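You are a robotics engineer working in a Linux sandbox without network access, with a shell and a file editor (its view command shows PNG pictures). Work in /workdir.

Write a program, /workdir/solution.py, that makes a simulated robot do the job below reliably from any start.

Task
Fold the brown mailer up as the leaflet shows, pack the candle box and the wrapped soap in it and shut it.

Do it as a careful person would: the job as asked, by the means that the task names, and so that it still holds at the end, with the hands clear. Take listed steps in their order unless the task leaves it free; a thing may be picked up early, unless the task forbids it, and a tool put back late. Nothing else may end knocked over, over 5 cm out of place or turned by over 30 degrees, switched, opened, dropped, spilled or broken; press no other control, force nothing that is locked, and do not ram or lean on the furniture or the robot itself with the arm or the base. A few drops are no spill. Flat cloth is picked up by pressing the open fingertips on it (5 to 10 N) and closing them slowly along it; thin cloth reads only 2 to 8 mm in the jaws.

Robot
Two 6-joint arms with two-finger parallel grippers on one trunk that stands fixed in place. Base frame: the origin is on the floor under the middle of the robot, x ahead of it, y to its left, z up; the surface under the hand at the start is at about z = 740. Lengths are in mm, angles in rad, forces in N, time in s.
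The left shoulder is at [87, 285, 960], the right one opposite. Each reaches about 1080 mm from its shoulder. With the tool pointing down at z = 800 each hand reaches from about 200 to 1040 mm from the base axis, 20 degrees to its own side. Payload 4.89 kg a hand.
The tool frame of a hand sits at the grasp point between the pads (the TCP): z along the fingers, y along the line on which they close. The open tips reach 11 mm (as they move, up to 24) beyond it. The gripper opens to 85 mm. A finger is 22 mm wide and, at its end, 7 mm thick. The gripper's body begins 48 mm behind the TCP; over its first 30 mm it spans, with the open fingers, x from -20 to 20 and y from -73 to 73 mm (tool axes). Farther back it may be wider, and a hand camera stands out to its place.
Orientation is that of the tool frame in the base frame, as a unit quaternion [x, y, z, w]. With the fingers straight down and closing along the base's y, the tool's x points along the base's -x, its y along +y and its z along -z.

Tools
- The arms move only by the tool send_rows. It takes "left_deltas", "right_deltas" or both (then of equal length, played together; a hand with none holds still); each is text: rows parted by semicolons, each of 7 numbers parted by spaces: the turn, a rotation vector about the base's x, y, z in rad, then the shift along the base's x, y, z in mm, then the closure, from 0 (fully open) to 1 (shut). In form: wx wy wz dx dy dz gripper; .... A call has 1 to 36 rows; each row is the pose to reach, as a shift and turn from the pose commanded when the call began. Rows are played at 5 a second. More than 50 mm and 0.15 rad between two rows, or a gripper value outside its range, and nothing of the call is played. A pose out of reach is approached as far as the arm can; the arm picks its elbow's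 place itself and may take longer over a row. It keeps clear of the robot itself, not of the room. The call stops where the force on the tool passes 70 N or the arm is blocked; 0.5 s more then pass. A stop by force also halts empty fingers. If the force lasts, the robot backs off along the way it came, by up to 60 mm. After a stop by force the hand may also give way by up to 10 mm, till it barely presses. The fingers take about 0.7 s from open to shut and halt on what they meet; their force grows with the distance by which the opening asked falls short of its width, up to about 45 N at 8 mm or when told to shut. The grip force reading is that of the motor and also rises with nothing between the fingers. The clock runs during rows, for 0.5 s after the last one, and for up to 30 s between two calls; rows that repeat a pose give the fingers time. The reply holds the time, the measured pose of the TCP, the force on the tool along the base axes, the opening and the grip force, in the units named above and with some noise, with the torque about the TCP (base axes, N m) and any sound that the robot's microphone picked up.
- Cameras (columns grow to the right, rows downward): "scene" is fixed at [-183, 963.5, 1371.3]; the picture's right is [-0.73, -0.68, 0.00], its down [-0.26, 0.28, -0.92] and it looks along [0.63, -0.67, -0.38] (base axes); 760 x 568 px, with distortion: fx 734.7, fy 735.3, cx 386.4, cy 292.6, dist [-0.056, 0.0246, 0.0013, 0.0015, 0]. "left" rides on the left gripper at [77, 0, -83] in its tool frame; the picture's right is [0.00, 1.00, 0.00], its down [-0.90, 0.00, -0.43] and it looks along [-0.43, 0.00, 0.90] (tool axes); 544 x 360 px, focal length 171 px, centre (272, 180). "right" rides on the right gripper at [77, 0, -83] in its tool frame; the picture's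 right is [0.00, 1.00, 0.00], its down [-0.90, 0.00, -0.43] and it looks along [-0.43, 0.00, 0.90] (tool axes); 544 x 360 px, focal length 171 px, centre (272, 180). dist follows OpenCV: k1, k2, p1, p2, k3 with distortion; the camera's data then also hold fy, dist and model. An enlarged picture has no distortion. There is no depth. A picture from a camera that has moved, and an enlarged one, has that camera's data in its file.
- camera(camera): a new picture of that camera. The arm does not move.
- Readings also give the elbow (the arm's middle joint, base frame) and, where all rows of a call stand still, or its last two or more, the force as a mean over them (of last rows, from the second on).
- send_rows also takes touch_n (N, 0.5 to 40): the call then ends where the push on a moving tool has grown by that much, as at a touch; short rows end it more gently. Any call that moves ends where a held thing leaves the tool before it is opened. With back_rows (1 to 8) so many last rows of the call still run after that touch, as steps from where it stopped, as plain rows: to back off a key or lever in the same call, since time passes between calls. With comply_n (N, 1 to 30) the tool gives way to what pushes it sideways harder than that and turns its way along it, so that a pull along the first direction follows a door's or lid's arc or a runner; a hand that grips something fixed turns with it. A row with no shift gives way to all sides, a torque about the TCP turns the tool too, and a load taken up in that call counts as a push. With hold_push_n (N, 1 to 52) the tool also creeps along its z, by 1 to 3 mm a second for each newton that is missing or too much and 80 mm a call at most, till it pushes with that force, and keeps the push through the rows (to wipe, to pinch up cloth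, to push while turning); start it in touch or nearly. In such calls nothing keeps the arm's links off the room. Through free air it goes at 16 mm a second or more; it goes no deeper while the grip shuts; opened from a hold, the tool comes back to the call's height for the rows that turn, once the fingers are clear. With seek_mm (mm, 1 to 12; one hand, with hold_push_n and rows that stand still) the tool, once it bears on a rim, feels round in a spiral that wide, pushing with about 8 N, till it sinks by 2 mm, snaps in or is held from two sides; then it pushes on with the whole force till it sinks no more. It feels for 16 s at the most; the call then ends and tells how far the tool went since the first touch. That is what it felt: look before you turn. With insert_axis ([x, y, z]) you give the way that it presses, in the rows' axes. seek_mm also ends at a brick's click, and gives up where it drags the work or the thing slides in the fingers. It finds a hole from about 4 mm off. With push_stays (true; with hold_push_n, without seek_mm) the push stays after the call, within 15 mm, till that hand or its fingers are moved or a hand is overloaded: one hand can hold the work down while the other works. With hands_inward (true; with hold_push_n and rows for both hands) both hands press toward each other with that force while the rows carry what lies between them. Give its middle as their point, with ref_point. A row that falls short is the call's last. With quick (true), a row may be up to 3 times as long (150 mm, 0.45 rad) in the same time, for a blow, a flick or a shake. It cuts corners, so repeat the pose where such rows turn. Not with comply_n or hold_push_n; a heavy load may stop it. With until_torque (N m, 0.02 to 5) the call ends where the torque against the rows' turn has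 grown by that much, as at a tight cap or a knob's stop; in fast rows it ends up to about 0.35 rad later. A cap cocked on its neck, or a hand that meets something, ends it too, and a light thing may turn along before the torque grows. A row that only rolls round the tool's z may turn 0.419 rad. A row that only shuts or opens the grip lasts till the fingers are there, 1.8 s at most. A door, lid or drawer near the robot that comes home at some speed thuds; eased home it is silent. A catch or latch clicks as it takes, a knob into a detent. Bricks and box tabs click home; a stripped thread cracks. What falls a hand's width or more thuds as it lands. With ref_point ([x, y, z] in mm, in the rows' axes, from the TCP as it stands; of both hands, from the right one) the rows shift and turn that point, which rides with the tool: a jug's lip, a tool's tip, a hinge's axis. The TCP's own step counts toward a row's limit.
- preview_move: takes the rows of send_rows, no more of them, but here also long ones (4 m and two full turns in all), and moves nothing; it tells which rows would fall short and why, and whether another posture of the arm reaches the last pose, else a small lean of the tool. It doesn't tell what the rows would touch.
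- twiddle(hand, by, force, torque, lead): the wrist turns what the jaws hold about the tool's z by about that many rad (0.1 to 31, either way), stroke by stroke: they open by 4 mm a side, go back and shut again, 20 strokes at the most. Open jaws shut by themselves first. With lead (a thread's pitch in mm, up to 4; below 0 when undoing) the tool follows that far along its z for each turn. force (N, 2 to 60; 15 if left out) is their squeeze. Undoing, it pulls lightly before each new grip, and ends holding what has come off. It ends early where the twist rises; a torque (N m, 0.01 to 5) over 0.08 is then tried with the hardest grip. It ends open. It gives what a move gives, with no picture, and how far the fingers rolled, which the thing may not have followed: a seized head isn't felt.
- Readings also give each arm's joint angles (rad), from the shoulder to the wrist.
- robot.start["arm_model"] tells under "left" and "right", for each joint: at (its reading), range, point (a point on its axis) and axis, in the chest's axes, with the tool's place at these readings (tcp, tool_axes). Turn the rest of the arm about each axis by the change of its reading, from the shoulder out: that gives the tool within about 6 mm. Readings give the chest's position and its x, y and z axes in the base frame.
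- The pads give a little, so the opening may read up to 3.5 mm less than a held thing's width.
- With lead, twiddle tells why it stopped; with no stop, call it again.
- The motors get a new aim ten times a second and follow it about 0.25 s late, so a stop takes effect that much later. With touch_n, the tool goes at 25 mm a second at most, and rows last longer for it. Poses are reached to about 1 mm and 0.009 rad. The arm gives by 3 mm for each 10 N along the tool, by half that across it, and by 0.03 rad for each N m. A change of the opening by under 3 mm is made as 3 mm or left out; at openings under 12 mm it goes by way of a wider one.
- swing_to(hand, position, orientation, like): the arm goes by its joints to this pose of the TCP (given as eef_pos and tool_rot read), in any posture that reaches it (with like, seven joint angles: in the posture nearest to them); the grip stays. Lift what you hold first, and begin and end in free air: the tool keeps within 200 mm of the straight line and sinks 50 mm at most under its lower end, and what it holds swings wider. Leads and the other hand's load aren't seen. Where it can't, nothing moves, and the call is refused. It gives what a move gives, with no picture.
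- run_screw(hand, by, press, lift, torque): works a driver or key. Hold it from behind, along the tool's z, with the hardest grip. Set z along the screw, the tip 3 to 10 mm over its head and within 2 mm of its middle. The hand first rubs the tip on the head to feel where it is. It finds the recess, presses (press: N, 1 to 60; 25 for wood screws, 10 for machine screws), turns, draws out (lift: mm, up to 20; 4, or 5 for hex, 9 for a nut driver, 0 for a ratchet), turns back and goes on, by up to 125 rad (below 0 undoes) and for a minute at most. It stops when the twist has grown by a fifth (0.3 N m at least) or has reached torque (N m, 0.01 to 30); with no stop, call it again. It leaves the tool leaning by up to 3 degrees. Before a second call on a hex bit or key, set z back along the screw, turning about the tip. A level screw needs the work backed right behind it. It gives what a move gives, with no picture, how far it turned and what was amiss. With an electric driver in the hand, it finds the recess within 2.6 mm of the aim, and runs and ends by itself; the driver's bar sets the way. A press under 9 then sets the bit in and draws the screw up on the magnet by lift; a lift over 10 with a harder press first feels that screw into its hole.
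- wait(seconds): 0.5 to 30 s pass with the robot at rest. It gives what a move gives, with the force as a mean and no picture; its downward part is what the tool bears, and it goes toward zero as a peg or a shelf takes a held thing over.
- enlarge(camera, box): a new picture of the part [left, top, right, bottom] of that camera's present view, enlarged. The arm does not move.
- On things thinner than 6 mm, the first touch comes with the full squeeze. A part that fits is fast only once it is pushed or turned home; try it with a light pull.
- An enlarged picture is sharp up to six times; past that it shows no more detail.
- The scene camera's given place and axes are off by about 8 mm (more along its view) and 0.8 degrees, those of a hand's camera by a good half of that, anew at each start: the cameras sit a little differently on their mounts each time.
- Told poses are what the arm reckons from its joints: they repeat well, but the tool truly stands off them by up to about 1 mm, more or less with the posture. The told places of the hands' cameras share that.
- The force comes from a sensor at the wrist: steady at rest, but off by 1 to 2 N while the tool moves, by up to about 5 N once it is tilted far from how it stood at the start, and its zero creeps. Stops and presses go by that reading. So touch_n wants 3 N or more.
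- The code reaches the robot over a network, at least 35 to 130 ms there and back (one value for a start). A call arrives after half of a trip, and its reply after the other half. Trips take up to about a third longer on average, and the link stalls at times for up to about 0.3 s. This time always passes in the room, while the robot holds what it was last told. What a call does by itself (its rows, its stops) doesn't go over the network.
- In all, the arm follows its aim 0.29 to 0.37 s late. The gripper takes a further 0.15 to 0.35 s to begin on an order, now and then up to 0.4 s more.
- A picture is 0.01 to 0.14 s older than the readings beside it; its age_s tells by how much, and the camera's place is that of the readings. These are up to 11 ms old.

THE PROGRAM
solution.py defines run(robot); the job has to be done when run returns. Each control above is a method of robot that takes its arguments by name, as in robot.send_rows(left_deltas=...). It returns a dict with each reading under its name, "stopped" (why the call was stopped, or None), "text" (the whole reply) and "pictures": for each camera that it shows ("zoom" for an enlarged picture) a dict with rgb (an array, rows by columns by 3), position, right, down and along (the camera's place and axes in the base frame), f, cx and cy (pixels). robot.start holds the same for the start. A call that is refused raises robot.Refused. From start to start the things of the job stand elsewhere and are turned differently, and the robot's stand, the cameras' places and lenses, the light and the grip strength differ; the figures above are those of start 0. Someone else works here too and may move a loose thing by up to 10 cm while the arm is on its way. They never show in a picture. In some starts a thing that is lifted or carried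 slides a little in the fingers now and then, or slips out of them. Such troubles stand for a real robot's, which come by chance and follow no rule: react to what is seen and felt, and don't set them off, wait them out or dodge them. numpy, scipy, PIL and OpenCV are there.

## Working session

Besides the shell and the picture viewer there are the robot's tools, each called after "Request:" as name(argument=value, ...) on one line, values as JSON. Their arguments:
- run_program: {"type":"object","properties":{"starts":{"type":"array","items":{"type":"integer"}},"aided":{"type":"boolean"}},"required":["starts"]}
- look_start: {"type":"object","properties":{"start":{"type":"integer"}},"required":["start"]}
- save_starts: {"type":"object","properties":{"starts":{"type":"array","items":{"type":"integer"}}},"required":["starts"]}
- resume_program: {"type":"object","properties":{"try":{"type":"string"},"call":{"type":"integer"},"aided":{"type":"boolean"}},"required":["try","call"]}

Start 0 reads:
time: 0.0
left_eef_pos: [686.4, 409.6, 1062.1]
left_tool_rot: [0.001, 1.0, 0.0, 0.0]
left_ft_force: [0.0, 0.0, 0.0]
left_torque: [0.0, 0.0, 0.0]
left_grip_width: 85.3
left_gripper_force: 0.1
left_joint angles: [-0.199, 0.297, 0.0, 1.433, 1.731, 1.571, -0.201]
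left_elbow: [183.9, 438.2, 1366.0]
right_eef_pos: [690.8, -186.3, 979.4]
right_tool_rot: [0.0, 1.0, 0.0, 0.0]
right_ft_force: [0.0, 0.0, 0.0]
right_torque: [0.0, 0.0, 0.0]
right_grip_width: 85.3
right_gripper_force: 0.1
right_joint angles: [0.155, 0.454, 0.0, 1.429, 1.883, 1.571, 0.155]
right_elbow: [243.1, -383.7, 1342.0]
chest position: [0.1, 0.0, 959.8]
chest axes: [[1.0, -0.0002, 0.0], [0.0002, 1.0, 0.0], [0.0, 0.0, 1.0]]
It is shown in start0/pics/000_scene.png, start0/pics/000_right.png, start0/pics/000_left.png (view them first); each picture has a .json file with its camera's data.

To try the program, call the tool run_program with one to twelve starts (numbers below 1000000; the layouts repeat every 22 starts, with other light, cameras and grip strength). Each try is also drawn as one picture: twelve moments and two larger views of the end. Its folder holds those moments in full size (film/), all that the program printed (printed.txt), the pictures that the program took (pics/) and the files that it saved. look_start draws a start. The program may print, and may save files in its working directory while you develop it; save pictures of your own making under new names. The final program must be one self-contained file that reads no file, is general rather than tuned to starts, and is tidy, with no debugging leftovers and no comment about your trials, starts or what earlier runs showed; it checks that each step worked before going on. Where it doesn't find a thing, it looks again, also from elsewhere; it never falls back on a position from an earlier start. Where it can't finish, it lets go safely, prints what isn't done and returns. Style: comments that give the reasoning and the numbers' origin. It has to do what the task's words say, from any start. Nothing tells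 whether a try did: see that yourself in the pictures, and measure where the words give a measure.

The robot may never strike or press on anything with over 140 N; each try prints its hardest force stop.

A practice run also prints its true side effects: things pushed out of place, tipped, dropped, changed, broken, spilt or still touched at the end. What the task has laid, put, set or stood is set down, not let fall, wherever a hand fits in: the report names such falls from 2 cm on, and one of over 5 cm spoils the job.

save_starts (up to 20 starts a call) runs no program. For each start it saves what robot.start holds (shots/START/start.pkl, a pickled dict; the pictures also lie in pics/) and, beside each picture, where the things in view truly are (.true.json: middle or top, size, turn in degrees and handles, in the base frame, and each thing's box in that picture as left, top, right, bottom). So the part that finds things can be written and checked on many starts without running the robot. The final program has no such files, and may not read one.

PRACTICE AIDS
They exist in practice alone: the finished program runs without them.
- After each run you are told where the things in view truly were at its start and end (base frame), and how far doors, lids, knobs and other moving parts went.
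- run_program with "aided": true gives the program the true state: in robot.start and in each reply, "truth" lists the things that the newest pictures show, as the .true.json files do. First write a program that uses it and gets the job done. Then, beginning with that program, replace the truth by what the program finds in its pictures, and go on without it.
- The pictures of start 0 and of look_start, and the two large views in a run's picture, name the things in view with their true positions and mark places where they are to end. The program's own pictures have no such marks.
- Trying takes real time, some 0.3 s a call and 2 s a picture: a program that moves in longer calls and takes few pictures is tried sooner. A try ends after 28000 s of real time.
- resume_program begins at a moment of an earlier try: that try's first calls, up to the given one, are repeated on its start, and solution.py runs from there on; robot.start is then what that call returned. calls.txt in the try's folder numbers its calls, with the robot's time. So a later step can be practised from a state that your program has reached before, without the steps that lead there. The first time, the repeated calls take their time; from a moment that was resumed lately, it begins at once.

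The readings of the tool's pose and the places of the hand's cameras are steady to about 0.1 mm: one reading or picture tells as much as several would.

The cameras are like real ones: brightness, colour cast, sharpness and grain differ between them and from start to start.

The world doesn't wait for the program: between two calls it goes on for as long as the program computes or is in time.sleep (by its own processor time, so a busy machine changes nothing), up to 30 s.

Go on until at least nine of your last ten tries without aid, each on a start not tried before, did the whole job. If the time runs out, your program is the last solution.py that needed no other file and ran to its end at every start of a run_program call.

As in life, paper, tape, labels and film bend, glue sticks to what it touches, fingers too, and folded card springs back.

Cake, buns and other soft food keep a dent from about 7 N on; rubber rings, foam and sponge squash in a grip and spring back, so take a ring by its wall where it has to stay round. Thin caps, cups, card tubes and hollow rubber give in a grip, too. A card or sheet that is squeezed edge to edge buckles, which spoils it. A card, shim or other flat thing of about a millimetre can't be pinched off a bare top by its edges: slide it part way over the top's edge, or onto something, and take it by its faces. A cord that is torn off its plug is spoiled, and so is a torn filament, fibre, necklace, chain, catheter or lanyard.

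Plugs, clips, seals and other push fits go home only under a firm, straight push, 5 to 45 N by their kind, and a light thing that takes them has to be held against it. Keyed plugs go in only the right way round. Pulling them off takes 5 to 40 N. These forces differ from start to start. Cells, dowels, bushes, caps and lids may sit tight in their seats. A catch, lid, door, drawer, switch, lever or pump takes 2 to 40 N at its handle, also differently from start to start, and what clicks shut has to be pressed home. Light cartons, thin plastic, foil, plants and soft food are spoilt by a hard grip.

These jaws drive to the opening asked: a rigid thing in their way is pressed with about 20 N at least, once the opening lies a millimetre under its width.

```bash
cd /workdir; ls -laR . | head -60; cat start0/pics/*.json; nproc; free -g; python3 -c "import cv2, scipy, numpy; print(cv2.__version__, scipy.__version__, numpy.__version__)"; pip list 2>/dev/null
```

```text
.:
total 16
drwxr-xr-x  4 agent agent 4096 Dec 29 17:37 .
drwxr-xr-x 22 root  root  4096 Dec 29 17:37 ..
drwxr-xr-x  2 agent agent 4096 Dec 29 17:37 pics
drwxr-xr-x  3 agent agent 4096 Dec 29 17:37 start0

./pics:
total 8
drwxr-xr-x 2 agent agent 4096 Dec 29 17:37 .
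drwxr-xr-x 4 agent agent 4096 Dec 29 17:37 ..

./start0:
total 12
drwxr-xr-x 3 agent agent 4096 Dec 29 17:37 .
drwxr-xr-x 4 agent agent 4096 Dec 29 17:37 ..
drwxr-xr-x 2 agent agent 4096 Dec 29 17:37 pics

./start0/pics:
total 1080
drwxr-xr-x 2 agent agent   4096 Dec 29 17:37 .
drwxr-xr-x 3 agent agent   4096 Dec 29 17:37 ..
-rw-r--r-- 1 agent agent    193 Jan  1  1970 000_left.json
-rw-r--r-- 1 agent agent 278081 Jan  1  1970 000_left.png
-rw-r--r-- 1 agent agent    196 Jan  1  1970 000_right.json
-rw-r--r-- 1 agent agent 269441 Jan  1  1970 000_right.png
-rw-r--r-- 1 agent agent    274 Jan  1  1970 000_scene.json
-rw-r--r-- 1 agent agent 535736 Jan  1  1970 000_scene.png
{"position": [609.7, 409.2, 1145.7], "right": [0.0015, 1.0, -0.001], "down": [0.9024, -0.001, 0.4311], "along": [0.4311, -0.0016, -0.9024], "f": 170.6, "cx": 272.0, "cy": 180.0, "age_s": 0.103}{"position": [613.2, -185.7, 1063.0], "right": [0.0012, 1.0, -0.0008], "down": [0.9027, -0.0007, 0.4304], "along": [0.4303, -0.0013, -0.9027], "f": 170.6, "cx": 272.0, "cy": 180.0, "age_s": 0.099}{"position": [-183.0, 963.5, 1371.3], "right": [-0.7302, -0.6832, 0.0], "down": [-0.2619, 0.2799, -0.9236], "along": [0.631, -0.6744, -0.3833], "f": 734.7, "cx": 386.4, "cy": 292.6, "fy": 735.3, "dist": [-0.056, 0.0246, 0.0013, 0.0015, 0], "model": "radial", "age_s": 0.072}2
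               total        used        free      shared  buff/cache   available
Mem:               3           0           3           0           0           3
Swap:              0           0           0
4.12.0 1.16.1 2.3.5
```

View /workdir/start0/pics/000_scene.png

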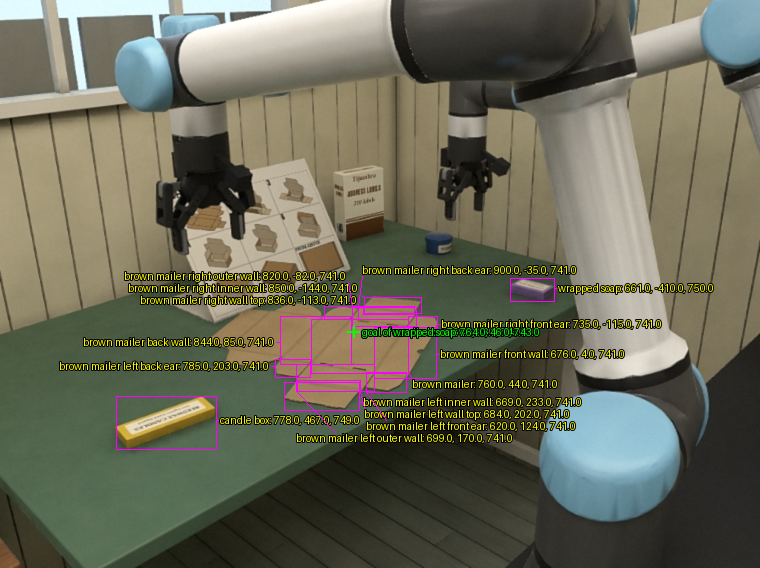

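View /workdir/start0/pics/000_right.png

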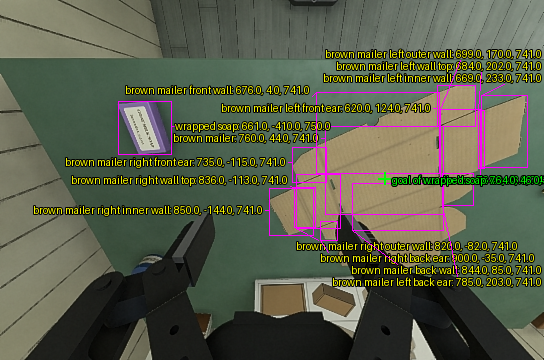

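View /workdir/start0/pics/000_left.png

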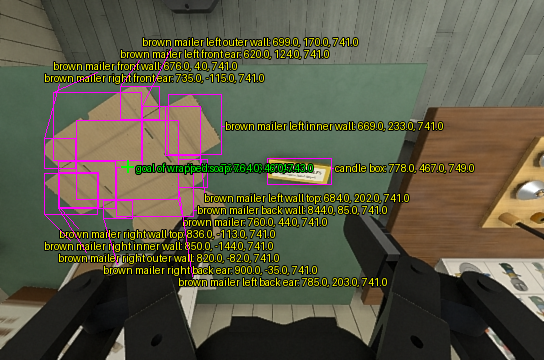

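Request:
save_starts(starts=[0,1,2,3,4,5,6,7,8,9,10,11,12,13,14,15,16,17,18,19])

```text
shots/0: start.pkl, pics/000_scene.true.json, pics/000_right.true.json, pics/000_left.true.json
shots/1: start.pkl, pics/000_scene.true.json, pics/000_right.true.json, pics/000_left.true.json
shots/2: start.pkl, pics/000_scene.true.json, pics/000_right.true.json, pics/000_left.true.json
shots/3: start.pkl, pics/000_scene.true.json, pics/000_right.true.json, pics/000_left.true.json
shots/4: start.pkl, pics/000_scene.true.json, pics/000_right.true.json, pics/000_left.true.json
shots/5: start.pkl, pics/000_scene.true.json, pics/000_right.true.json, pics/000_left.true.json
shots/6: start.pkl, pics/000_scene.true.json, pics/000_right.true.json, pics/000_left.true.json
shots/7: start.pkl, pics/000_scene.true.json, pics/000_right.true.json, pics/000_left.true.json
shots/8: start.pkl, pics/000_scene.true.json, pics/000_right.true.json, pics/000_left.true.json
shots/9: start.pkl, pics/000_scene.true.json, pics/000_right.true.json, pics/000_left.true.json
shots/10: start.pkl, pics/000_scene.true.json, pics/000_right.true.json, pics/000_left.true.json
shots/11: start.pkl, pics/000_scene.true.json, pics/000_right.true.json, pics/000_left.true.json
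shots/12: start.pkl, pics/000_scene.true.json, pics/000_right.true.json, pics/000_left.true.json
shots/13: start.pkl, pics/000_scene.true.json, pics/000_right.true.json, pics/000_left.true.json
shots/14: start.pkl, pics/000_scene.true.json, pics/000_right.true.json, pics/000_left.true.json
shots/15: start.pkl, pics/000_scene.true.json, pics/000_right.true.json, pics/000_left.true.json
shots/16: start.pkl, pics/000_scene.true.json, pics/000_right.true.json, pics/000_left.true.json
shots/17: start.pkl, pics/000_scene.true.json, pics/000_right.true.json, pics/000_left.true.json
shots/18: start.pkl, pics/000_scene.true.json, pics/000_right.true.json, pics/000_left.true.json
shots/19: start.pkl, pics/000_scene.true.json, pics/000_right.true.json, pics/000_left.true.json
```

Request:
save_starts(starts=[20,21])

```text
shots/20: start.pkl, pics/000_scene.true.json, pics/000_right.true.json, pics/000_left.true.json
shots/21: start.pkl, pics/000_scene.true.json, pics/000_right.true.json, pics/000_left.true.json
```

```bash
cd /workdir; ls shots/0 shots/0/pics; cat shots/0/pics/000_scene.true.json; echo; python3 -c "
import pickle
d=pickle.load(open('shots/0/start.pkl','rb'))
for k,v in d.items():
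    if k=='pictures':
        for c,p in v.items(): print(c,{a:(b if a!='rgb' else b.shape) for a,b in p.items()})
    else: print(k,':',v)
"
```

```text
shots/0:
pics
start.pkl

shots/0/pics:
000_left.json
000_left.png
000_left.true.json
000_right.json
000_right.png
000_right.true.json
000_scene.json
000_scene.png
000_scene.true.json
{"time_s": 0.0, "things": [{"name": "brown mailer", "centre": [760.0, 44.0, 741.0], "size": [216.0, 123.0, 3.0], "yaw": -64.0, "tilt": 0, "foot_top_z": [740.0, 743.0], "box": [311, 319, 408, 373]}, {"name": "candle box", "centre": [778.0, 467.0, 749.0], "size": [150.0, 48.0, 18.0], "yaw": 83.0, "tilt": 0, "foot_top_z": [740.0, 758.0], "box": [116, 396, 216, 449]}, {"name": "brown mailer inside", "top": [764.0, 46.0, 743.0], "size": [172.0, 96.0], "yaw": -64.0}, {"name": "wrapped soap", "centre": [661.0, -410.0, 750.0], "size": [85.0, 52.0, 21.0], "yaw": 5.0, "tilt": 0, "foot_top_z": [740.0, 761.0], "box": [510, 278, 554, 301]}, {"name": "brown mailer right front ear", "centre": [735.0, -115.0, 741.0], "handles": [[748.0, -133.0, 741.0]], "moves": "turns", "axis": [-0.9, -0.43, 0.0], "pivot": [721.0, -91.0, 741.0], "now": -0.0, "shut_open": [90.0, 0.0], "box": [408, 316, 437, 330]}, {"name": "brown mailer right wall top", "centre": [836.0, -113.0, 741.0], "moves": "turns", "axis": [-0.9, -0.43, 0.0], "pivot": [834.0, -110.0, 741.0], "now": 0.0, "shut_open": [90.0, 0.0], "box": [363, 306, 414, 314]}, {"name": "brown mailer right inner wall", "centre": [850.0, -144.0, 741.0], "handles": [[860.0, -165.0, 741.0]], "moves": "turns", "axis": [-0.9, -0.43, 0.0], "pivot": [837.0, -116.0, 741.0], "now": 0.0, "shut_open": [90.0, 0.0], "box": [364, 297, 421, 313]}, {"name": "brown mailer right outer wall", "centre": [820.0, -82.0, 741.0], "moves": "turns",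 "axis": [-0.9, -0.43, 0.0], "pivot": [807.0, -53.0, 741.0], "now": 0.0, "shut_open": [90.0, 0.0], "box": [352, 307, 416, 326]}, {"name": "brown mailer front wall", "centre": [676.0, 4.0, 741.0], "moves": "turns", "axis": [-0.43, 0.9, 0.0], "pivot": [704.0, 18.0, 741.0], "now": 0.0, "shut_open": [90.0, 0.0], "box": [374, 327, 436, 378]}, {"name": "brown mailer right back ear", "centre": [900.0, -35.0, 741.0], "handles": [[906.0, -57.0, 741.0]], "moves": "turns", "axis": [-0.9, -0.43, 0.0], "pivot": [890.0, -10.0, 741.0], "now": 0.0, "shut_open": [90.0, 0.0], "box": [324, 306, 358, 319]}, {"name": "brown mailer left inner wall", "centre": [669.0, 233.0, 741.0], "handles": [[659.0, 254.0, 741.0]], "moves": "turns", "axis": [0.9, 0.43, 0.0], "pivot": [683.0, 205.0, 741.0], "now": 0.0, "shut_open": [90.0, 0.0], "box": [284, 382, 359, 410]}, {"name": "brown mailer left wall top", "centre": [684.0, 202.0, 741.0], "moves": "turns", "axis": [0.9, 0.43, 0.0], "pivot": [686.0, 199.0, 741.0], "now": 0.0, "shut_open": [90.0, 0.0], "box": [297, 380, 360, 391]}, {"name": "brown mailer back wall", "centre": [844.0, 85.0, 741.0], "moves": "turns", "axis": [0.43, -0.9, 0.0], "pivot": [815.0, 71.0, 741.0], "now": -0.0, "shut_open": [90.0, 0.0], "box": [280, 316, 351, 364]}, {"name": "brown mailer left back ear", "centre": [785.0, 203.0, 741.0], "handles": [[772.0, 221.0, 741.0]], "moves": "turns", "axis": [0.9, 0.43, 0.0], "pivot": [799.0, 179.0, 741.0], "now": 0.0, "shut_open": [90.0, 0.0], "box": [275, 359, 310, 377]}, {"name": "brown mailer left front ear", "centre": [620.0, 124.0, 741.0], "handles": [[614.0, 145.0, 741.0]], "moves": "turns", "axis": [0.9, 0.43, 0.0], "pivot": [630.0, 98.0, 741.0], "now": -0.0, "shut_open": [90.0, 0.0], "box": [366, 372, 406, 392]}, {"name": "brown mailer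 left outer wall", "centre": [699.0, 170.0, 741.0], "moves": "turns", "axis": [0.9, 0.43, 0.0], "pivot": [713.0, 142.0, 741.0], "now": 0.0, "shut_open": [90.0, 0.0], "box": [296, 364, 374, 391]}]}
stopped : None
text : time: 0.0
left_eef_pos: [686.4, 409.6, 1062.1]
left_tool_rot: [0.001, 1.0, 0.0, 0.0]
left_ft_force: [0.0, 0.0, 0.0]
left_torque: [0.0, 0.0, 0.0]
left_grip_width: 85.3
left_gripper_force: 0.1
left_joint angles: [-0.199, 0.297, 0.0, 1.433, 1.731, 1.571, -0.201]
left_elbow: [183.9, 438.2, 1366.0]
right_eef_pos: [690.8, -186.3, 979.4]
right_tool_rot: [0.0, 1.0, 0.0, 0.0]
right_ft_force: [0.0, 0.0, 0.0]
right_torque: [0.0, 0.0, 0.0]
right_grip_width: 85.3
right_gripper_force: 0.1
right_joint angles: [0.155, 0.454, 0.0, 1.429, 1.883, 1.571, 0.155]
right_elbow: [243.1, -383.7, 1342.0]
chest position: [0.1, 0.0, 959.8]
chest axes: [[1.0, -0.0002, 0.0], [0.0002, 1.0, 0.0], [0.0, 0.0, 1.0]]
time : 0.0
left_eef_pos : [686.4, 409.6, 1062.1]
left_tool_rot : [0.001, 1.0, 0.0, 0.0]
left_ft_force : [0.0, 0.0, 0.0]
left_torque : [0.0, 0.0, 0.0]
left_grip_width : 85.3
left_gripper_force : 0.1
left_joint angles : [-0.199, 0.297, 0.0, 1.433, 1.731, 1.571, -0.201]
left_elbow : [183.9, 438.2, 1366.0]
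right_eef_pos : [690.8, -186.3, 979.4]
right_tool_rot : [0.0, 1.0, 0.0, 0.0]
right_ft_force : [0.0, 0.0, 0.0]
right_torque : [0.0, 0.0, 0.0]
right_grip_width : 85.3
right_gripper_force : 0.1
right_joint angles : [0.155, 0.454, 0.0, 1.429, 1.883, 1.571, 0.155]
right_elbow : [243.1, -383.7, 1342.0]
chest position : [0.1, 0.0, 959.8]
chest axes : [[1.0, -0.0002, 0.0], [0.0002, 1.0, 0.0], [0.0, 0.0, 1.0]]
scene {'position': array([-183. ,  963.5, 1371.3]), 'right': array([-0.7302, -0.6832,  0.    ]), 'down': array([-0.2619,  0.2799, -0.9236]), 'along': array([ 0.631 , -0.6744, -0.3833]), 'f': 734.7, 'cx': 386.4, 'cy': 292.6, 'fy': 735.3, 'dist': array([-0.056 ,  0.0246,  0.0013,  0.0015,  0.    ]), 'model': 'radial', 'age_s': 0.072, 'rgb': (568, 760, 3)}
right {'position': array([ 613.2, -185.7, 1063. ]), 'right': array([ 1.2e-03,  1.0e+00, -8.0e-04]), 'down': array([ 9.027e-01, -7.000e-04,  4.304e-01]), 'along': array([ 0.4303, -0.0013, -0.9027]), 'f': 170.6, 'cx': 272.0, 'cy': 180.0, 'age_s': 0.099, 'rgb': (360, 544, 3)}
left {'position': array([ 609.7,  409.2, 1145.7]), 'right': array([ 0.0015,  1.    , -0.001 ]), 'down': array([ 0.9024, -0.001 ,  0.4311]), 'along': array([ 0.4311, -0.0016, -0.9024]), 'f': 170.6, 'cx': 272.0, 'cy': 180.0, 'age_s': 0.103, 'rgb': (360, 544, 3)}
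arm_model : {'left': {'at': [-0.19932, 0.29758, 0.0, 1.43309, 1.73119, 1.57045, -0.20001], 'range': [[-2.96706, 2.96706], [-1.65806, 1.95477], [0.0, 0.0], [0.03491, 2.86234], [-1.15192, 4.76475], [-2.96706, 2.96706], [-3.05433, 3.05433]], 'point': [[60.0, 420.0, 0.0], [87.3, 284.7, 0.0], [87.3, 284.7, 0.0], [183.5, 437.8, 406.3], [562.9, 514.4, 344.0], [588.0, 389.9, 344.0], [686.1, 409.7, 244.0]], 'axis': [[0.0, 0.0, -1.0], [-0.198, 0.9802, 0.0], [0.0, 0.0, 0.0], [-0.198, 0.9802, 0.0], [0.198, -0.9802, 0.0], [0.9802, 0.198, 0.0007], [-0.0007, 0.0002, 1.0]], 'slides': [False, False, False, False, False, False, False], 'tcp': [686.2, 409.7, 102.0], 'tool_axes': [[-1.0, 0.0007, -0.0007], [0.0007, 1.0, -0.0002], [0.0007, -0.0002, -1.0]]}, 'right': {'at': [0.15464, 0.45396, 0.0, 1.42925, 1.88338, 1.57097, 0.15481], 'range': [[-2.96706, 2.96706], [-1.65806, 1.95477], [0.0, 0.0], [0.03491, 2.86234], [-1.15192, 4.76475], [-2.96706, 2.96706], [-3.05433, 3.05433]], 'point': [[60.0, -420.0, 0.0], [38.8, -283.6, 0.0], [38.8, -283.6, 0.0], [243.1, -384.4, 382.0], [611.6, -326.9, 261.5], [592.1, -201.4, 261.5], [690.9, -186.1, 161.5]], 'axis': [[0.0, 0.0, 1.0], [-0.154, 0.9881, 0.0], [0.0, 0.0, 0.0], [-0.154, 0.9881, 0.0], [0.154, -0.9881, 0.0], [-0.9881, -0.154, -0.0002], [0.0002, -0.0002, -1.0]], 'slides': [False, False, False, False, False, False, False], 'tcp': [690.9, -186.1, 19.5], 'tool_axes': [[-1.0, 0.0003, -0.0002], [0.0003, 1.0, -0.0002], [0.0002, -0.0002, -1.0]]}}
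```

View /workdir/shots/0/pics/000_scene.png

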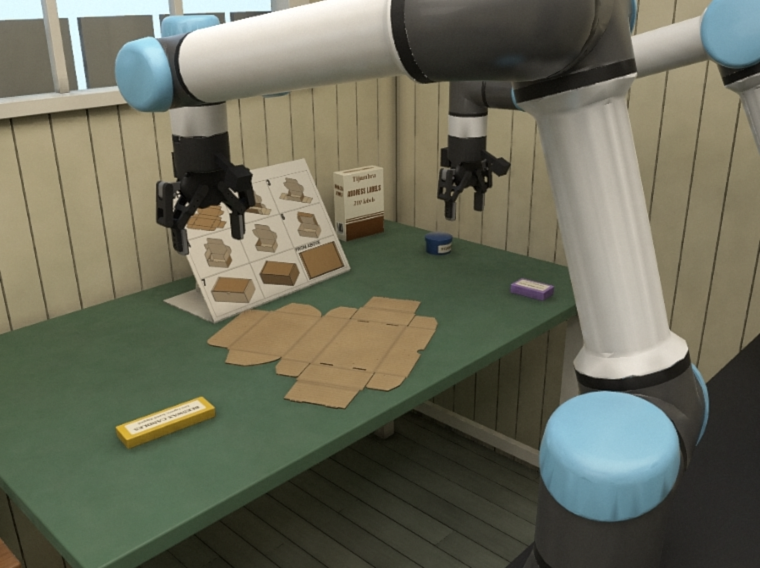

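```bash
cd /workdir; mkdir -p tmp; cat > tmp/mont.py <<'E'
import cv2, numpy as np, json
for k,(a,b) in enumerate([(0,6),(6,12),(12,18),(18,22)]):
    ims=[]
    for s in range(a,b):
        im=cv2.imread(f'shots/{s}/pics/000_scene.png'); im=cv2.resize(im,(660,493)); cv2.putText(im,str(s),(10,30),0,1,(0,0,255),2); ims.append(im)
    while len(ims)<6: ims.append(ims[0]*0)
    cv2.imwrite(f'tmp/m{k}.png',np.vstack([np.hstack(ims[:3]),np.hstack(ims[3:])]))
for s in range(22):
    T={}
    for c in ['scene','left','right']:
        for t in json.load(open(f'shots/{s}/pics/000_{c}.true.json'))['things']: T[t['name']]=t
    print(s, [(n,t.get('centre',t.get('top')),t['size'],t['yaw']) for n,t in T.items() if 'size' in t])
E
python3 tmp/mont.py
```

```text
0 [('brown mailer', [760.0, 44.0, 741.0], [216.0, 123.0, 3.0], -64.0), ('candle box', [778.0, 467.0, 749.0], [150.0, 48.0, 18.0], 83.0), ('brown mailer inside', [764.0, 46.0, 743.0], [172.0, 96.0], -64.0), ('wrapped soap', [661.0, -410.0, 750.0], [85.0, 52.0, 21.0], 5.0)]
1 [('brown mailer', [719.0, 64.0, 741.0], [216.0, 123.0, 3.0], -27.0), ('candle box', [608.0, 369.0, 749.0], [150.0, 48.0, 18.0], 70.0), ('brown mailer inside', [720.0, 68.0, 743.0], [172.0, 96.0], -27.0), ('wrapped soap', [740.0, -285.0, 750.0], [85.0, 52.0, 21.0], 83.0)]
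2 [('brown mailer', [634.0, -88.0, 741.0], [216.0, 123.0, 3.0], -100.0), ('candle box', [610.0, 306.0, 749.0], [150.0, 48.0, 18.0], 125.0), ('brown mailer inside', [638.0, -89.0, 743.0], [172.0, 96.0], -100.0), ('wrapped soap', [623.0, -494.0, 750.0], [85.0, 52.0, 21.0], 11.0)]
3 [('brown mailer', [747.0, -68.0, 741.0], [216.0, 123.0, 3.0], -107.0), ('candle box', [787.0, 336.0, 749.0], [150.0, 48.0, 18.0], -164.0), ('brown mailer inside', [750.0, -69.0, 743.0], [172.0, 96.0], -107.0), ('wrapped soap', [636.0, -421.0, 750.0], [85.0, 52.0, 21.0], -142.0)]
4 [('brown mailer', [789.0, -66.0, 741.0], [216.0, 123.0, 3.0], 42.0), ('candle box', [800.0, 417.0, 749.0], [150.0, 48.0, 18.0], -3.0), ('brown mailer inside', [786.0, -63.0, 743.0], [172.0, 96.0], 42.0), ('wrapped soap', [833.0, -317.0, 750.0], [85.0, 52.0, 21.0], -118.0)]
5 [('brown mailer', [771.0, -32.0, 741.0], [216.0, 123.0, 3.0], -45.0), ('candle box', [810.0, 338.0, 749.0], [150.0, 48.0, 18.0], 134.0), ('brown mailer inside', [774.0, -29.0, 743.0], [172.0, 96.0], -45.0), ('wrapped soap', [783.0, -397.0, 750.0], [85.0, 52.0, 21.0], 175.0)]
6 [('brown mailer', [723.0, 77.0, 741.0], [216.0, 123.0, 3.0], -99.0), ('candle box', [856.0, 368.0, 749.0], [150.0, 48.0, 18.0], -36.0), ('brown mailer inside', [727.0, 76.0, 743.0], [172.0, 96.0], -99.0), ('wrapped soap', [705.0, -262.0, 750.0], [85.0, 52.0, 21.0], -110.0)]
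7 [('brown mailer', [655.0, -25.0, 741.0], [216.0, 123.0, 3.0], 3.0), ('candle box', [717.0, 411.0, 749.0], [150.0, 48.0, 18.0], -152.0), ('brown mailer inside', [655.0, -21.0, 743.0], [172.0, 96.0], 3.0), ('wrapped soap', [703.0, -387.0, 750.0], [85.0, 52.0, 21.0], -78.0)]
8 [('brown mailer', [751.0, 10.0, 741.0], [216.0, 123.0, 3.0], -128.0), ('candle box', [1009.0, 254.0, 749.0], [150.0, 48.0, 18.0], -123.0), ('brown mailer inside', [754.0, 7.0, 743.0], [172.0, 96.0], -128.0), ('wrapped soap', [844.0, -429.0, 750.0], [85.0, 52.0, 21.0], 54.0)]
9 [('brown mailer', [805.0, -85.0, 741.0], [216.0, 123.0, 3.0], 152.0), ('candle box', [683.0, 271.0, 749.0], [150.0, 48.0, 18.0], 146.0), ('brown mailer inside', [804.0, -89.0, 743.0], [172.0, 96.0], 152.0), ('wrapped soap', [816.0, -378.0, 750.0], [85.0, 52.0, 21.0], 169.0)]
10 [('brown mailer', [646.0, 32.0, 741.0], [216.0, 123.0, 3.0], -72.0), ('candle box', [645.0, 362.0, 749.0], [150.0, 48.0, 18.0], -120.0), ('brown mailer inside', [650.0, 33.0, 743.0], [172.0, 96.0], -72.0), ('wrapped soap', [587.0, -336.0, 750.0], [85.0, 52.0, 21.0], -48.0)]
11 [('brown mailer', [695.0, -66.0, 741.0], [216.0, 123.0, 3.0], -111.0), ('candle box', [629.0, 284.0, 749.0], [150.0, 48.0, 18.0], 164.0), ('brown mailer inside', [699.0, -67.0, 743.0], [172.0, 96.0], -111.0), ('wrapped soap', [600.0, -354.0, 750.0], [85.0, 52.0, 21.0], 57.0)]
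12 [('brown mailer', [718.0, -58.0, 741.0], [216.0, 123.0, 3.0], -89.0), ('candle box', [653.0, 309.0, 749.0], [150.0, 48.0, 18.0], 6.0), ('brown mailer inside', [722.0, -58.0, 743.0], [172.0, 96.0], -89.0), ('wrapped soap', [651.0, -369.0, 750.0], [85.0, 52.0, 21.0], -175.0)]
13 [('brown mailer', [646.0, -84.0, 741.0], [216.0, 123.0, 3.0], -110.0), ('candle box', [817.0, 97.0, 749.0], [150.0, 48.0, 18.0], 101.0), ('brown mailer inside', [649.0, -85.0, 743.0], [172.0, 96.0], -110.0), ('wrapped soap', [666.0, -493.0, 750.0], [85.0, 52.0, 21.0], 69.0)]
14 [('brown mailer', [703.0, -55.0, 741.0], [216.0, 123.0, 3.0], -60.0), ('candle box', [786.0, 345.0, 749.0], [150.0, 48.0, 18.0], 49.0), ('brown mailer inside', [706.0, -53.0, 743.0], [172.0, 96.0], -60.0), ('wrapped soap', [730.0, -339.0, 750.0], [85.0, 52.0, 21.0], -148.0)]
15 [('brown mailer', [745.0, -247.0, 741.0], [216.0, 123.0, 3.0], -27.0), ('candle box', [756.0, 214.0, 749.0], [150.0, 48.0, 18.0], -121.0), ('brown mailer inside', [747.0, -244.0, 743.0], [172.0, 96.0], -27.0), ('wrapped soap', [653.0, -505.0, 750.0], [85.0, 52.0, 21.0], -61.0)]
16 [('brown mailer', [842.0, 71.0, 741.0], [216.0, 123.0, 3.0], 40.0), ('candle box', [790.0, 405.0, 749.0], [150.0, 48.0, 18.0], 13.0), ('brown mailer inside', [840.0, 74.0, 743.0], [172.0, 96.0], 40.0), ('wrapped soap', [839.0, -248.0, 750.0], [85.0, 52.0, 21.0], 5.0)]
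17 [('brown mailer', [724.0, -54.0, 741.0], [216.0, 123.0, 3.0], -119.0), ('candle box', [766.0, 314.0, 749.0], [150.0, 48.0, 18.0], 67.0), ('brown mailer inside', [728.0, -56.0, 743.0], [172.0, 96.0], -119.0), ('wrapped soap', [691.0, -358.0, 750.0], [85.0, 52.0, 21.0], -14.0)]
18 [('brown mailer', [754.0, -55.0, 741.0], [216.0, 123.0, 3.0], 27.0), ('candle box', [704.0, 380.0, 749.0], [150.0, 48.0, 18.0], 57.0), ('brown mailer inside', [752.0, -51.0, 743.0], [172.0, 96.0], 27.0), ('wrapped soap', [782.0, -321.0, 750.0], [85.0, 52.0, 21.0], 27.0)]
19 [('brown mailer', [737.0, -8.0, 741.0], [216.0, 123.0, 3.0], -115.0), ('candle box', [812.0, 371.0, 749.0], [150.0, 48.0, 18.0], 121.0), ('brown mailer inside', [741.0, -10.0, 743.0], [172.0, 96.0], -115.0), ('wrapped soap', [885.0, -399.0, 750.0], [85.0, 52.0, 21.0], 42.0)]
20 [('brown mailer', [638.0, 19.0, 741.0], [216.0, 123.0, 3.0], 30.0), ('candle box', [597.0, 497.0, 749.0], [150.0, 48.0, 18.0], -63.0), ('brown mailer inside', [636.0, 22.0, 743.0], [172.0, 96.0], 30.0), ('wrapped soap', [580.0, -265.0, 750.0], [85.0, 52.0, 21.0], -45.0)]
21 [('brown mailer', [665.0, -72.0, 741.0], [216.0, 123.0, 3.0], -105.0), ('candle box', [722.0, 259.0, 749.0], [150.0, 48.0, 18.0], -45.0), ('brown mailer inside', [669.0, -73.0, 743.0], [172.0, 96.0], -105.0), ('wrapped soap', [735.0, -425.0, 750.0], [85.0, 52.0, 21.0], 142.0)]
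```

View /workdir/tmp/m0.png

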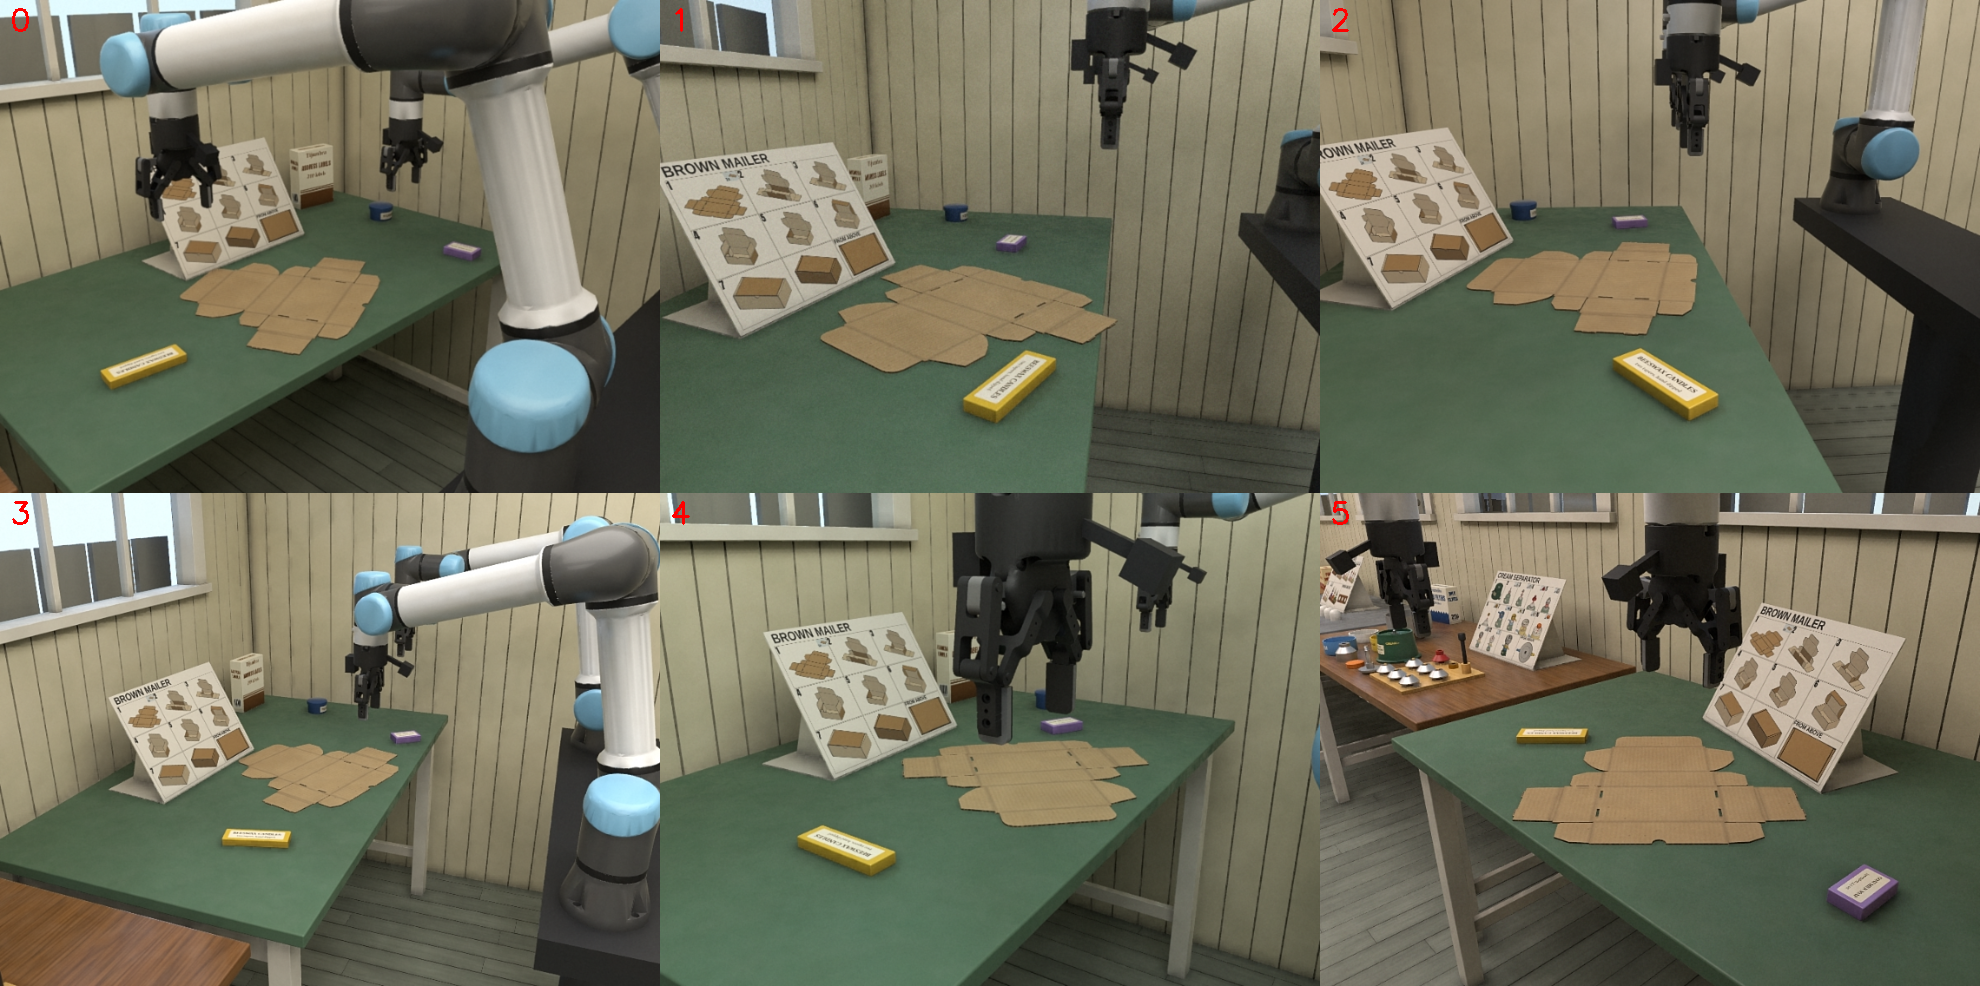

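View /workdir/tmp/m1.png

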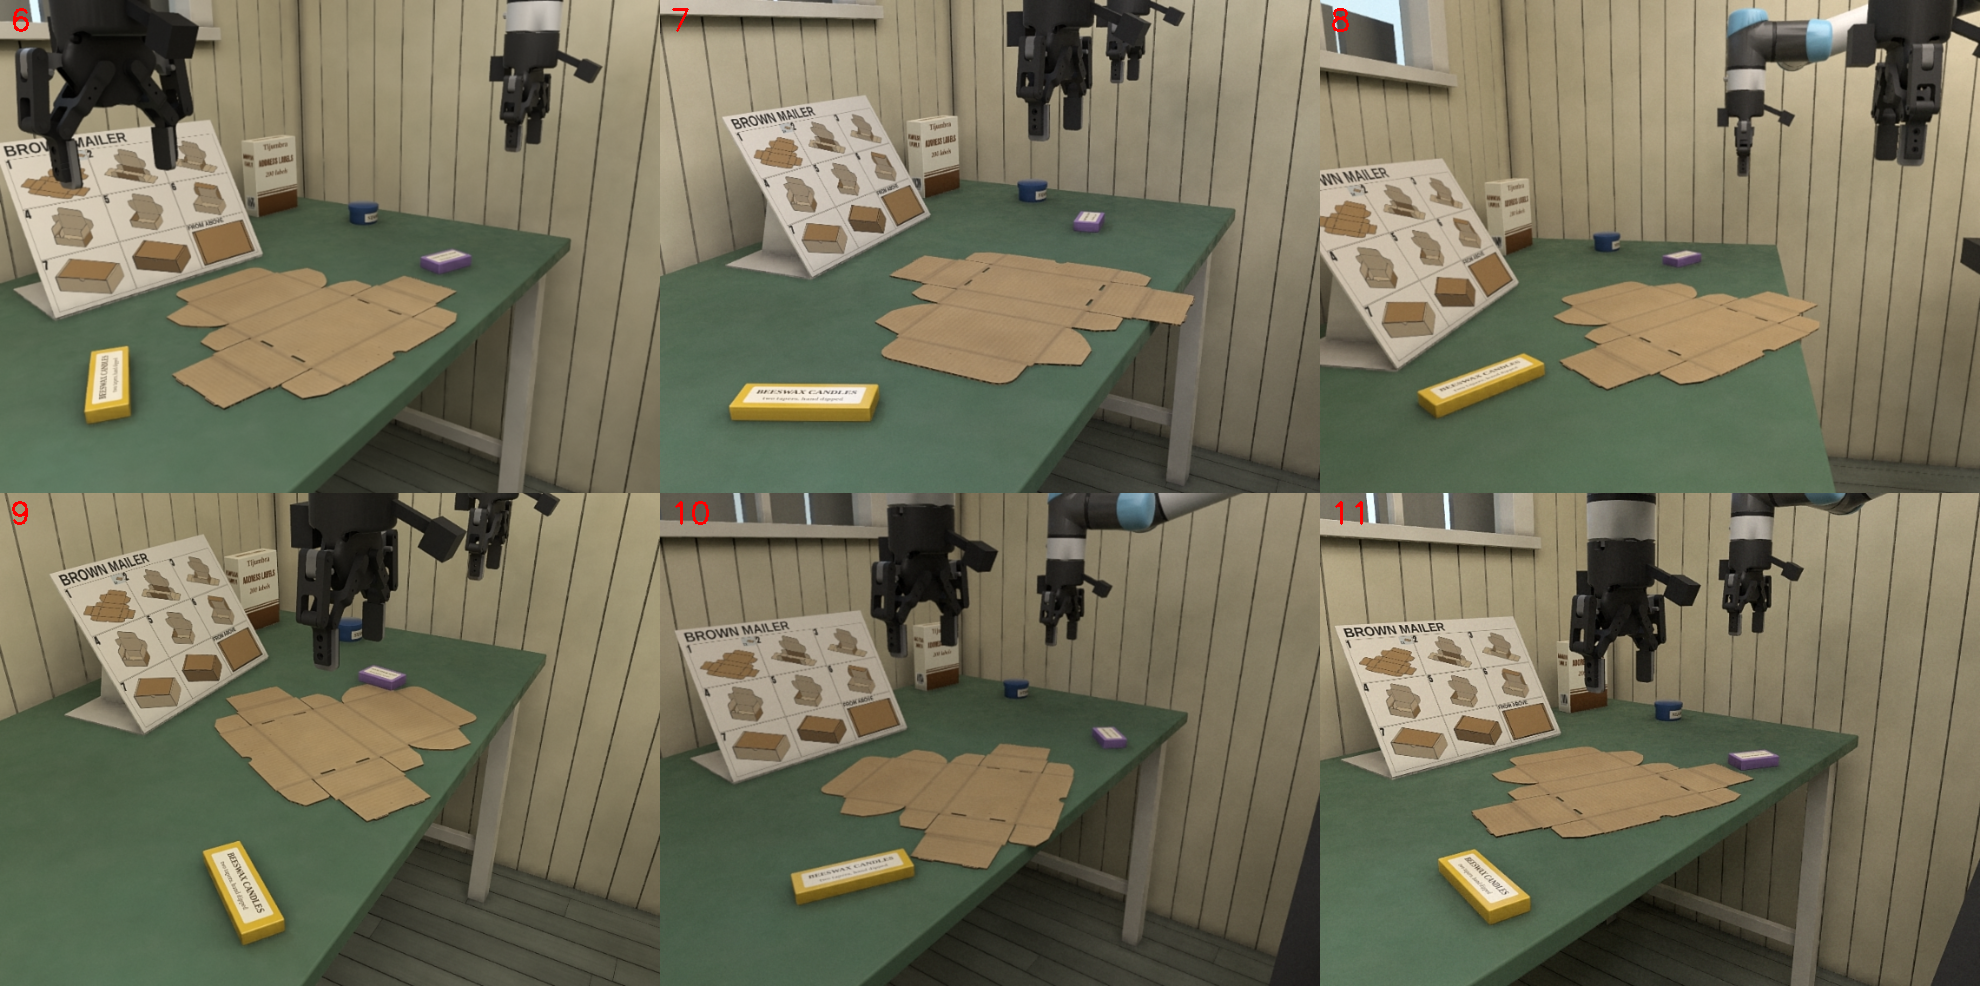

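```bash
cd /workdir; cat > solution.py <<'E'
import numpy as np, cv2, pickle
from scipy.spatial.transform import Rotation as R
def run(robot):
    print([a for a in dir(robot) if not a.startswith('_')])
    s=robot.start
    print(s.get('truth'))
    # leaflet in the scene picture
    for box in ([0,160,300,400],[0,180,150,300],[90,160,240,280],[20,240,160,350],[130,220,280,330],[40,290,180,400],[170,260,300,360]):
        r=robot.enlarge(camera='scene',box=box)
        print(r['pictures']['zoom']['rgb'].shape, r['text'])
    r=robot.camera(camera='left')
    print(r)
    r=robot.send_rows(left_deltas='0 0 0 0 0 10 0')
    print(r)
    r=robot.preview_move(left_deltas='0 0 0 0 0 10 0; 0 0 0 900 0 0 0')
    print(r)
E
```

```text
(no output)
```

Request:
run_program(starts=[1], aided=true)

```text
start 1: the program ran to its end; ended at 2 s after 10 calls; force stops 0; side effects: none; picture: runs/003_start1/film.png
truly, at the start (base frame, mm): brown mailer middle [719.0, 64.0, 741.0], turned -27.0 degrees; candle box middle [608.0, 369.0, 749.0], turned 70.0 degrees; brown mailer inside top [720.0, 68.0, 743.0], turned -27.0 degrees; wrapped soap middle [740.0, -285.0, 750.0], turned 83.0 degrees; brown mailer left inner wall middle [532.0, 159.0, 741.0], turned to 0.0 degrees (shut 90.0, open 0.0); brown mailer left wall top middle [563.0, 143.0, 741.0], turned to 0.0 degrees (shut 90.0, open 0.0); brown mailer left back ear middle [642.0, 206.0, 741.0], turned to 0.0 degrees (shut 90.0, open 0.0); brown mailer left outer wall middle [594.0, 127.0, 741.0], turned to 0.0 degrees (shut 90.0, open 0.0); brown mailer left lid wing middle [695.0, 284.0, 741.0], turned to 0.0 degrees (shut 90.0, open 0.0); brown mailer left front ear middle [559.0, 42.0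, 741.0], turned to -0.0 degrees (shut 90.0, open 0.0); brown mailer front wall middle [677.0, -19.0, 741.0], turned to 0.0 degrees (shut 90.0, open 0.0); brown mailer back wall middle [761.0, 147.0, 741.0], turned to -0.0 degrees (shut 90.0, open 0.0); brown mailer right front ear middle [795.0, -78.0, 741.0], turned to -0.0 degrees (shut 90.0, open 0.0); brown mailer lid middle [802.0, 229.0, 741.0], turned to -0.0 degrees (shut 90.0, open 0.0)
truly, at the end (base frame, mm): brown mailer middle [719.0, 64.0, 741.0], turned -27.0 degrees; candle box middle [608.0, 369.0, 749.0], turned 70.0 degrees; brown mailer inside top [720.0, 68.0, 743.0], turned -27.0 degrees; wrapped soap middle [740.0, -285.0, 750.0], turned 83.0 degrees; brown mailer left inner wall middle [532.0, 159.0, 741.0], turned to 0.0 degrees (shut 90.0, open 0.0); brown mailer left wall top middle [563.0, 143.0, 741.0], turned to 0.0 degrees (shut 90.0, open 0.0); brown mailer left back ear middle [642.0, 206.0, 741.0], turned to 0.0 degrees (shut 90.0, open 0.0); brown mailer left outer wall middle [594.0, 127.0, 741.0], turned to 0.0 degrees (shut 90.0, open 0.0); brown mailer left lid wing middle [695.0, 284.0, 741.0], turned to 0.0 degrees (shut 90.0, open 0.0); brown mailer left front ear middle [559.0, 42.0, 741.0], turned to -0.0 degrees (shut 90.0, open 0.0); brown mailer front wall middle [677.0, -19.0, 741.0], turned to 0.0 degrees (shut 90.0, open 0.0); brown mailer back wall middle [761.0, 147.0, 741.0], turned to -0.0 degrees (shut 90.0, open 0.0); brown mailer right front ear middle [795.0, -78.0, 741.0], turned to -0.0 degrees (shut 90.0, open 0.0); brown mailer lid middle [802.0, 229.0, 741.0], turned to -0.0 degrees (shut 90.0, open 0.0)
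truly, parts that move: brown mailer left inner wall turns from 90 (shut) to 0 (open) degrees: 0 at the start, 0 to 0 on the way, 0 at the end; brown mailer left wall top turns from 90 (shut) to 0 (open) degrees: 0 at the start, 0 to 0 on the way, 0 at the end; brown mailer left back ear turns from 90 (shut) to 0 (open) degrees: 0 at the start, 0 to 0 on the way, 0 at the end; brown mailer left outer wall turns from 90 (shut) to 0 (open) degrees: 0 at the start, 0 to 0 on the way, 0 at the end; brown mailer left lid wing turns from 90 (shut) to 0 (open) degrees: 0 at the start, 0 to 0 on the way, 0 at the end; brown mailer left front ear turns from 90 (shut) to 0 (open) degrees: -0 at the start, -0 to -0 on the way, -0 at the end; brown mailer front wall turns from 90 (shut) to 0 (open) degrees: 0 at the start, 0 to 0 on the way, 0 at the end; brown mailer back wall turns from 90 (shut) to 0 (open) degrees: -0 at the start, -0 to -0 on the way, -0 at the end
27.0, 'tilt': 0, 'foot_top_z': [740.0, 743.0]}, {'name': 'candle box', 'centre': [608.0, 369.0, 749.0], 'size': [150.0, 48.0, 18.0], 'yaw': 70.0, 'tilt': 0, 'foot_top_z': [740.0, 758.0]}, {'name': 'brown mailer inside', 'top': [720.0, 68.0, 743.0], 'size': [172.0, 96.0], 'yaw': -27.0}, {'name': 'wrapped soap', 'centre': [740.0, -285.0, 750.0], 'size': [85.0, 52.0, 21.0], 'yaw': 83.0, 'tilt': 0, 'foot_top_z': [740.0, 761.0]}, {'name': 'brown mailer left inner wall', 'centre': [532.0, 159.0, 741.0], 'handles': [[511.0, 169.0, 741.0]], 'moves': 'turns', 'axis': [0.45, 0.89, 0.0], 'pivot': [560.0, 145.0, 741.0], 'now': 0.0, 'shut_open': [90.0, 0.0]}, {'name': 'brown mailer left wall top', 'centre': [563.0, 143.0, 741.0], 'moves': 'turns', 'axis': [0.45, 0.89, 0.0], 'pivot': [566.0, 142.0, 741.0], 'now': 0.0, 'shut_open':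 [90.0, 0.0]}, {'name': 'brown mailer left back ear', 'centre': [642.0, 206.0, 741.0], 'handles': [[621.0, 212.0, 741.0]], 'moves': 'turns', 'axis': [0.45, 0.89, 0.0], 'pivot': [667.0, 195.0, 741.0], 'now': 0.0, 'shut_open': [90.0, 0.0]}, {'name': 'brown mailer left outer wall', 'centre': [594.0, 127.0, 741.0], 'moves': 'turns', 'axis': [0.45, 0.89, 0.0], 'pivot': [622.0, 113.0, 741.0], 'now': 0.0, 'shut_open': [90.0, 0.0]}, {'name': 'brown mailer left lid wing', 'centre': [695.0, 284.0, 741.0], 'handles': [[681.0, 306.0, 741.0]], 'moves': 'turns', 'axis': [0.45, 0.89, 0.0], 'pivot': [715.0, 271.0, 741.0], 'now': 0.0, 'shut_open': [90.0, 0.0]}, {'name': 'brown mailer left front ear', 'centre': [559.0, 42.0, 741.0], 'handles': [[541.0, 56.0, 741.0]], 'moves': 'turns', 'axis': [0.45, 0.89, 0.0], 'pivot': [583.0, 28.0, 741.0], 'now': -0.0, 'shut_open': [90.0, 0.0]}, {'name': 'brown mailer front wall', 'centre': [677.0, -19.0, 741.0], 'moves': 'turns', 'axis': [-0.89, 0.45, 0.0], 'pivot': [691.0, 9.0, 741.0], 'now': 0.0, 'shut_open': [90.0, 0.0]}, {'name': 'brown mailer back wall', 'centre': [761.0, 147.0, 741.0], 'moves': 'turns', 'axis': [0.89, -0.45, 0.0], 'pivot': [746.0, 119.0, 741.0], 'now': -0.0, 'shut_open': [90.0, 0.0]}, {'name': 'brown mailer right front ear', 'centre': [795.0, -78.0, 741.0], 'handles': [[817.0, -84.0, 741.0]], 'moves': 'turns', 'axis': [-0.45, -0.89, 0.0], 'pivot': [770.0, -67.0, 741.0], 'now': -0.0, 'shut_open': [90.0, 0.0]}, {'name': 'brown mailer lid', 'centre': [802.0, 229.0, 741.0], 'moves': 'turns', 'axis': [0.89, -0.45, 0.0], 'pivot': [775.0, 175.0, 741.0], 'now': -0.0, 'shut_open': [90.0, 0.0]}], 'pictures': {}}
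```

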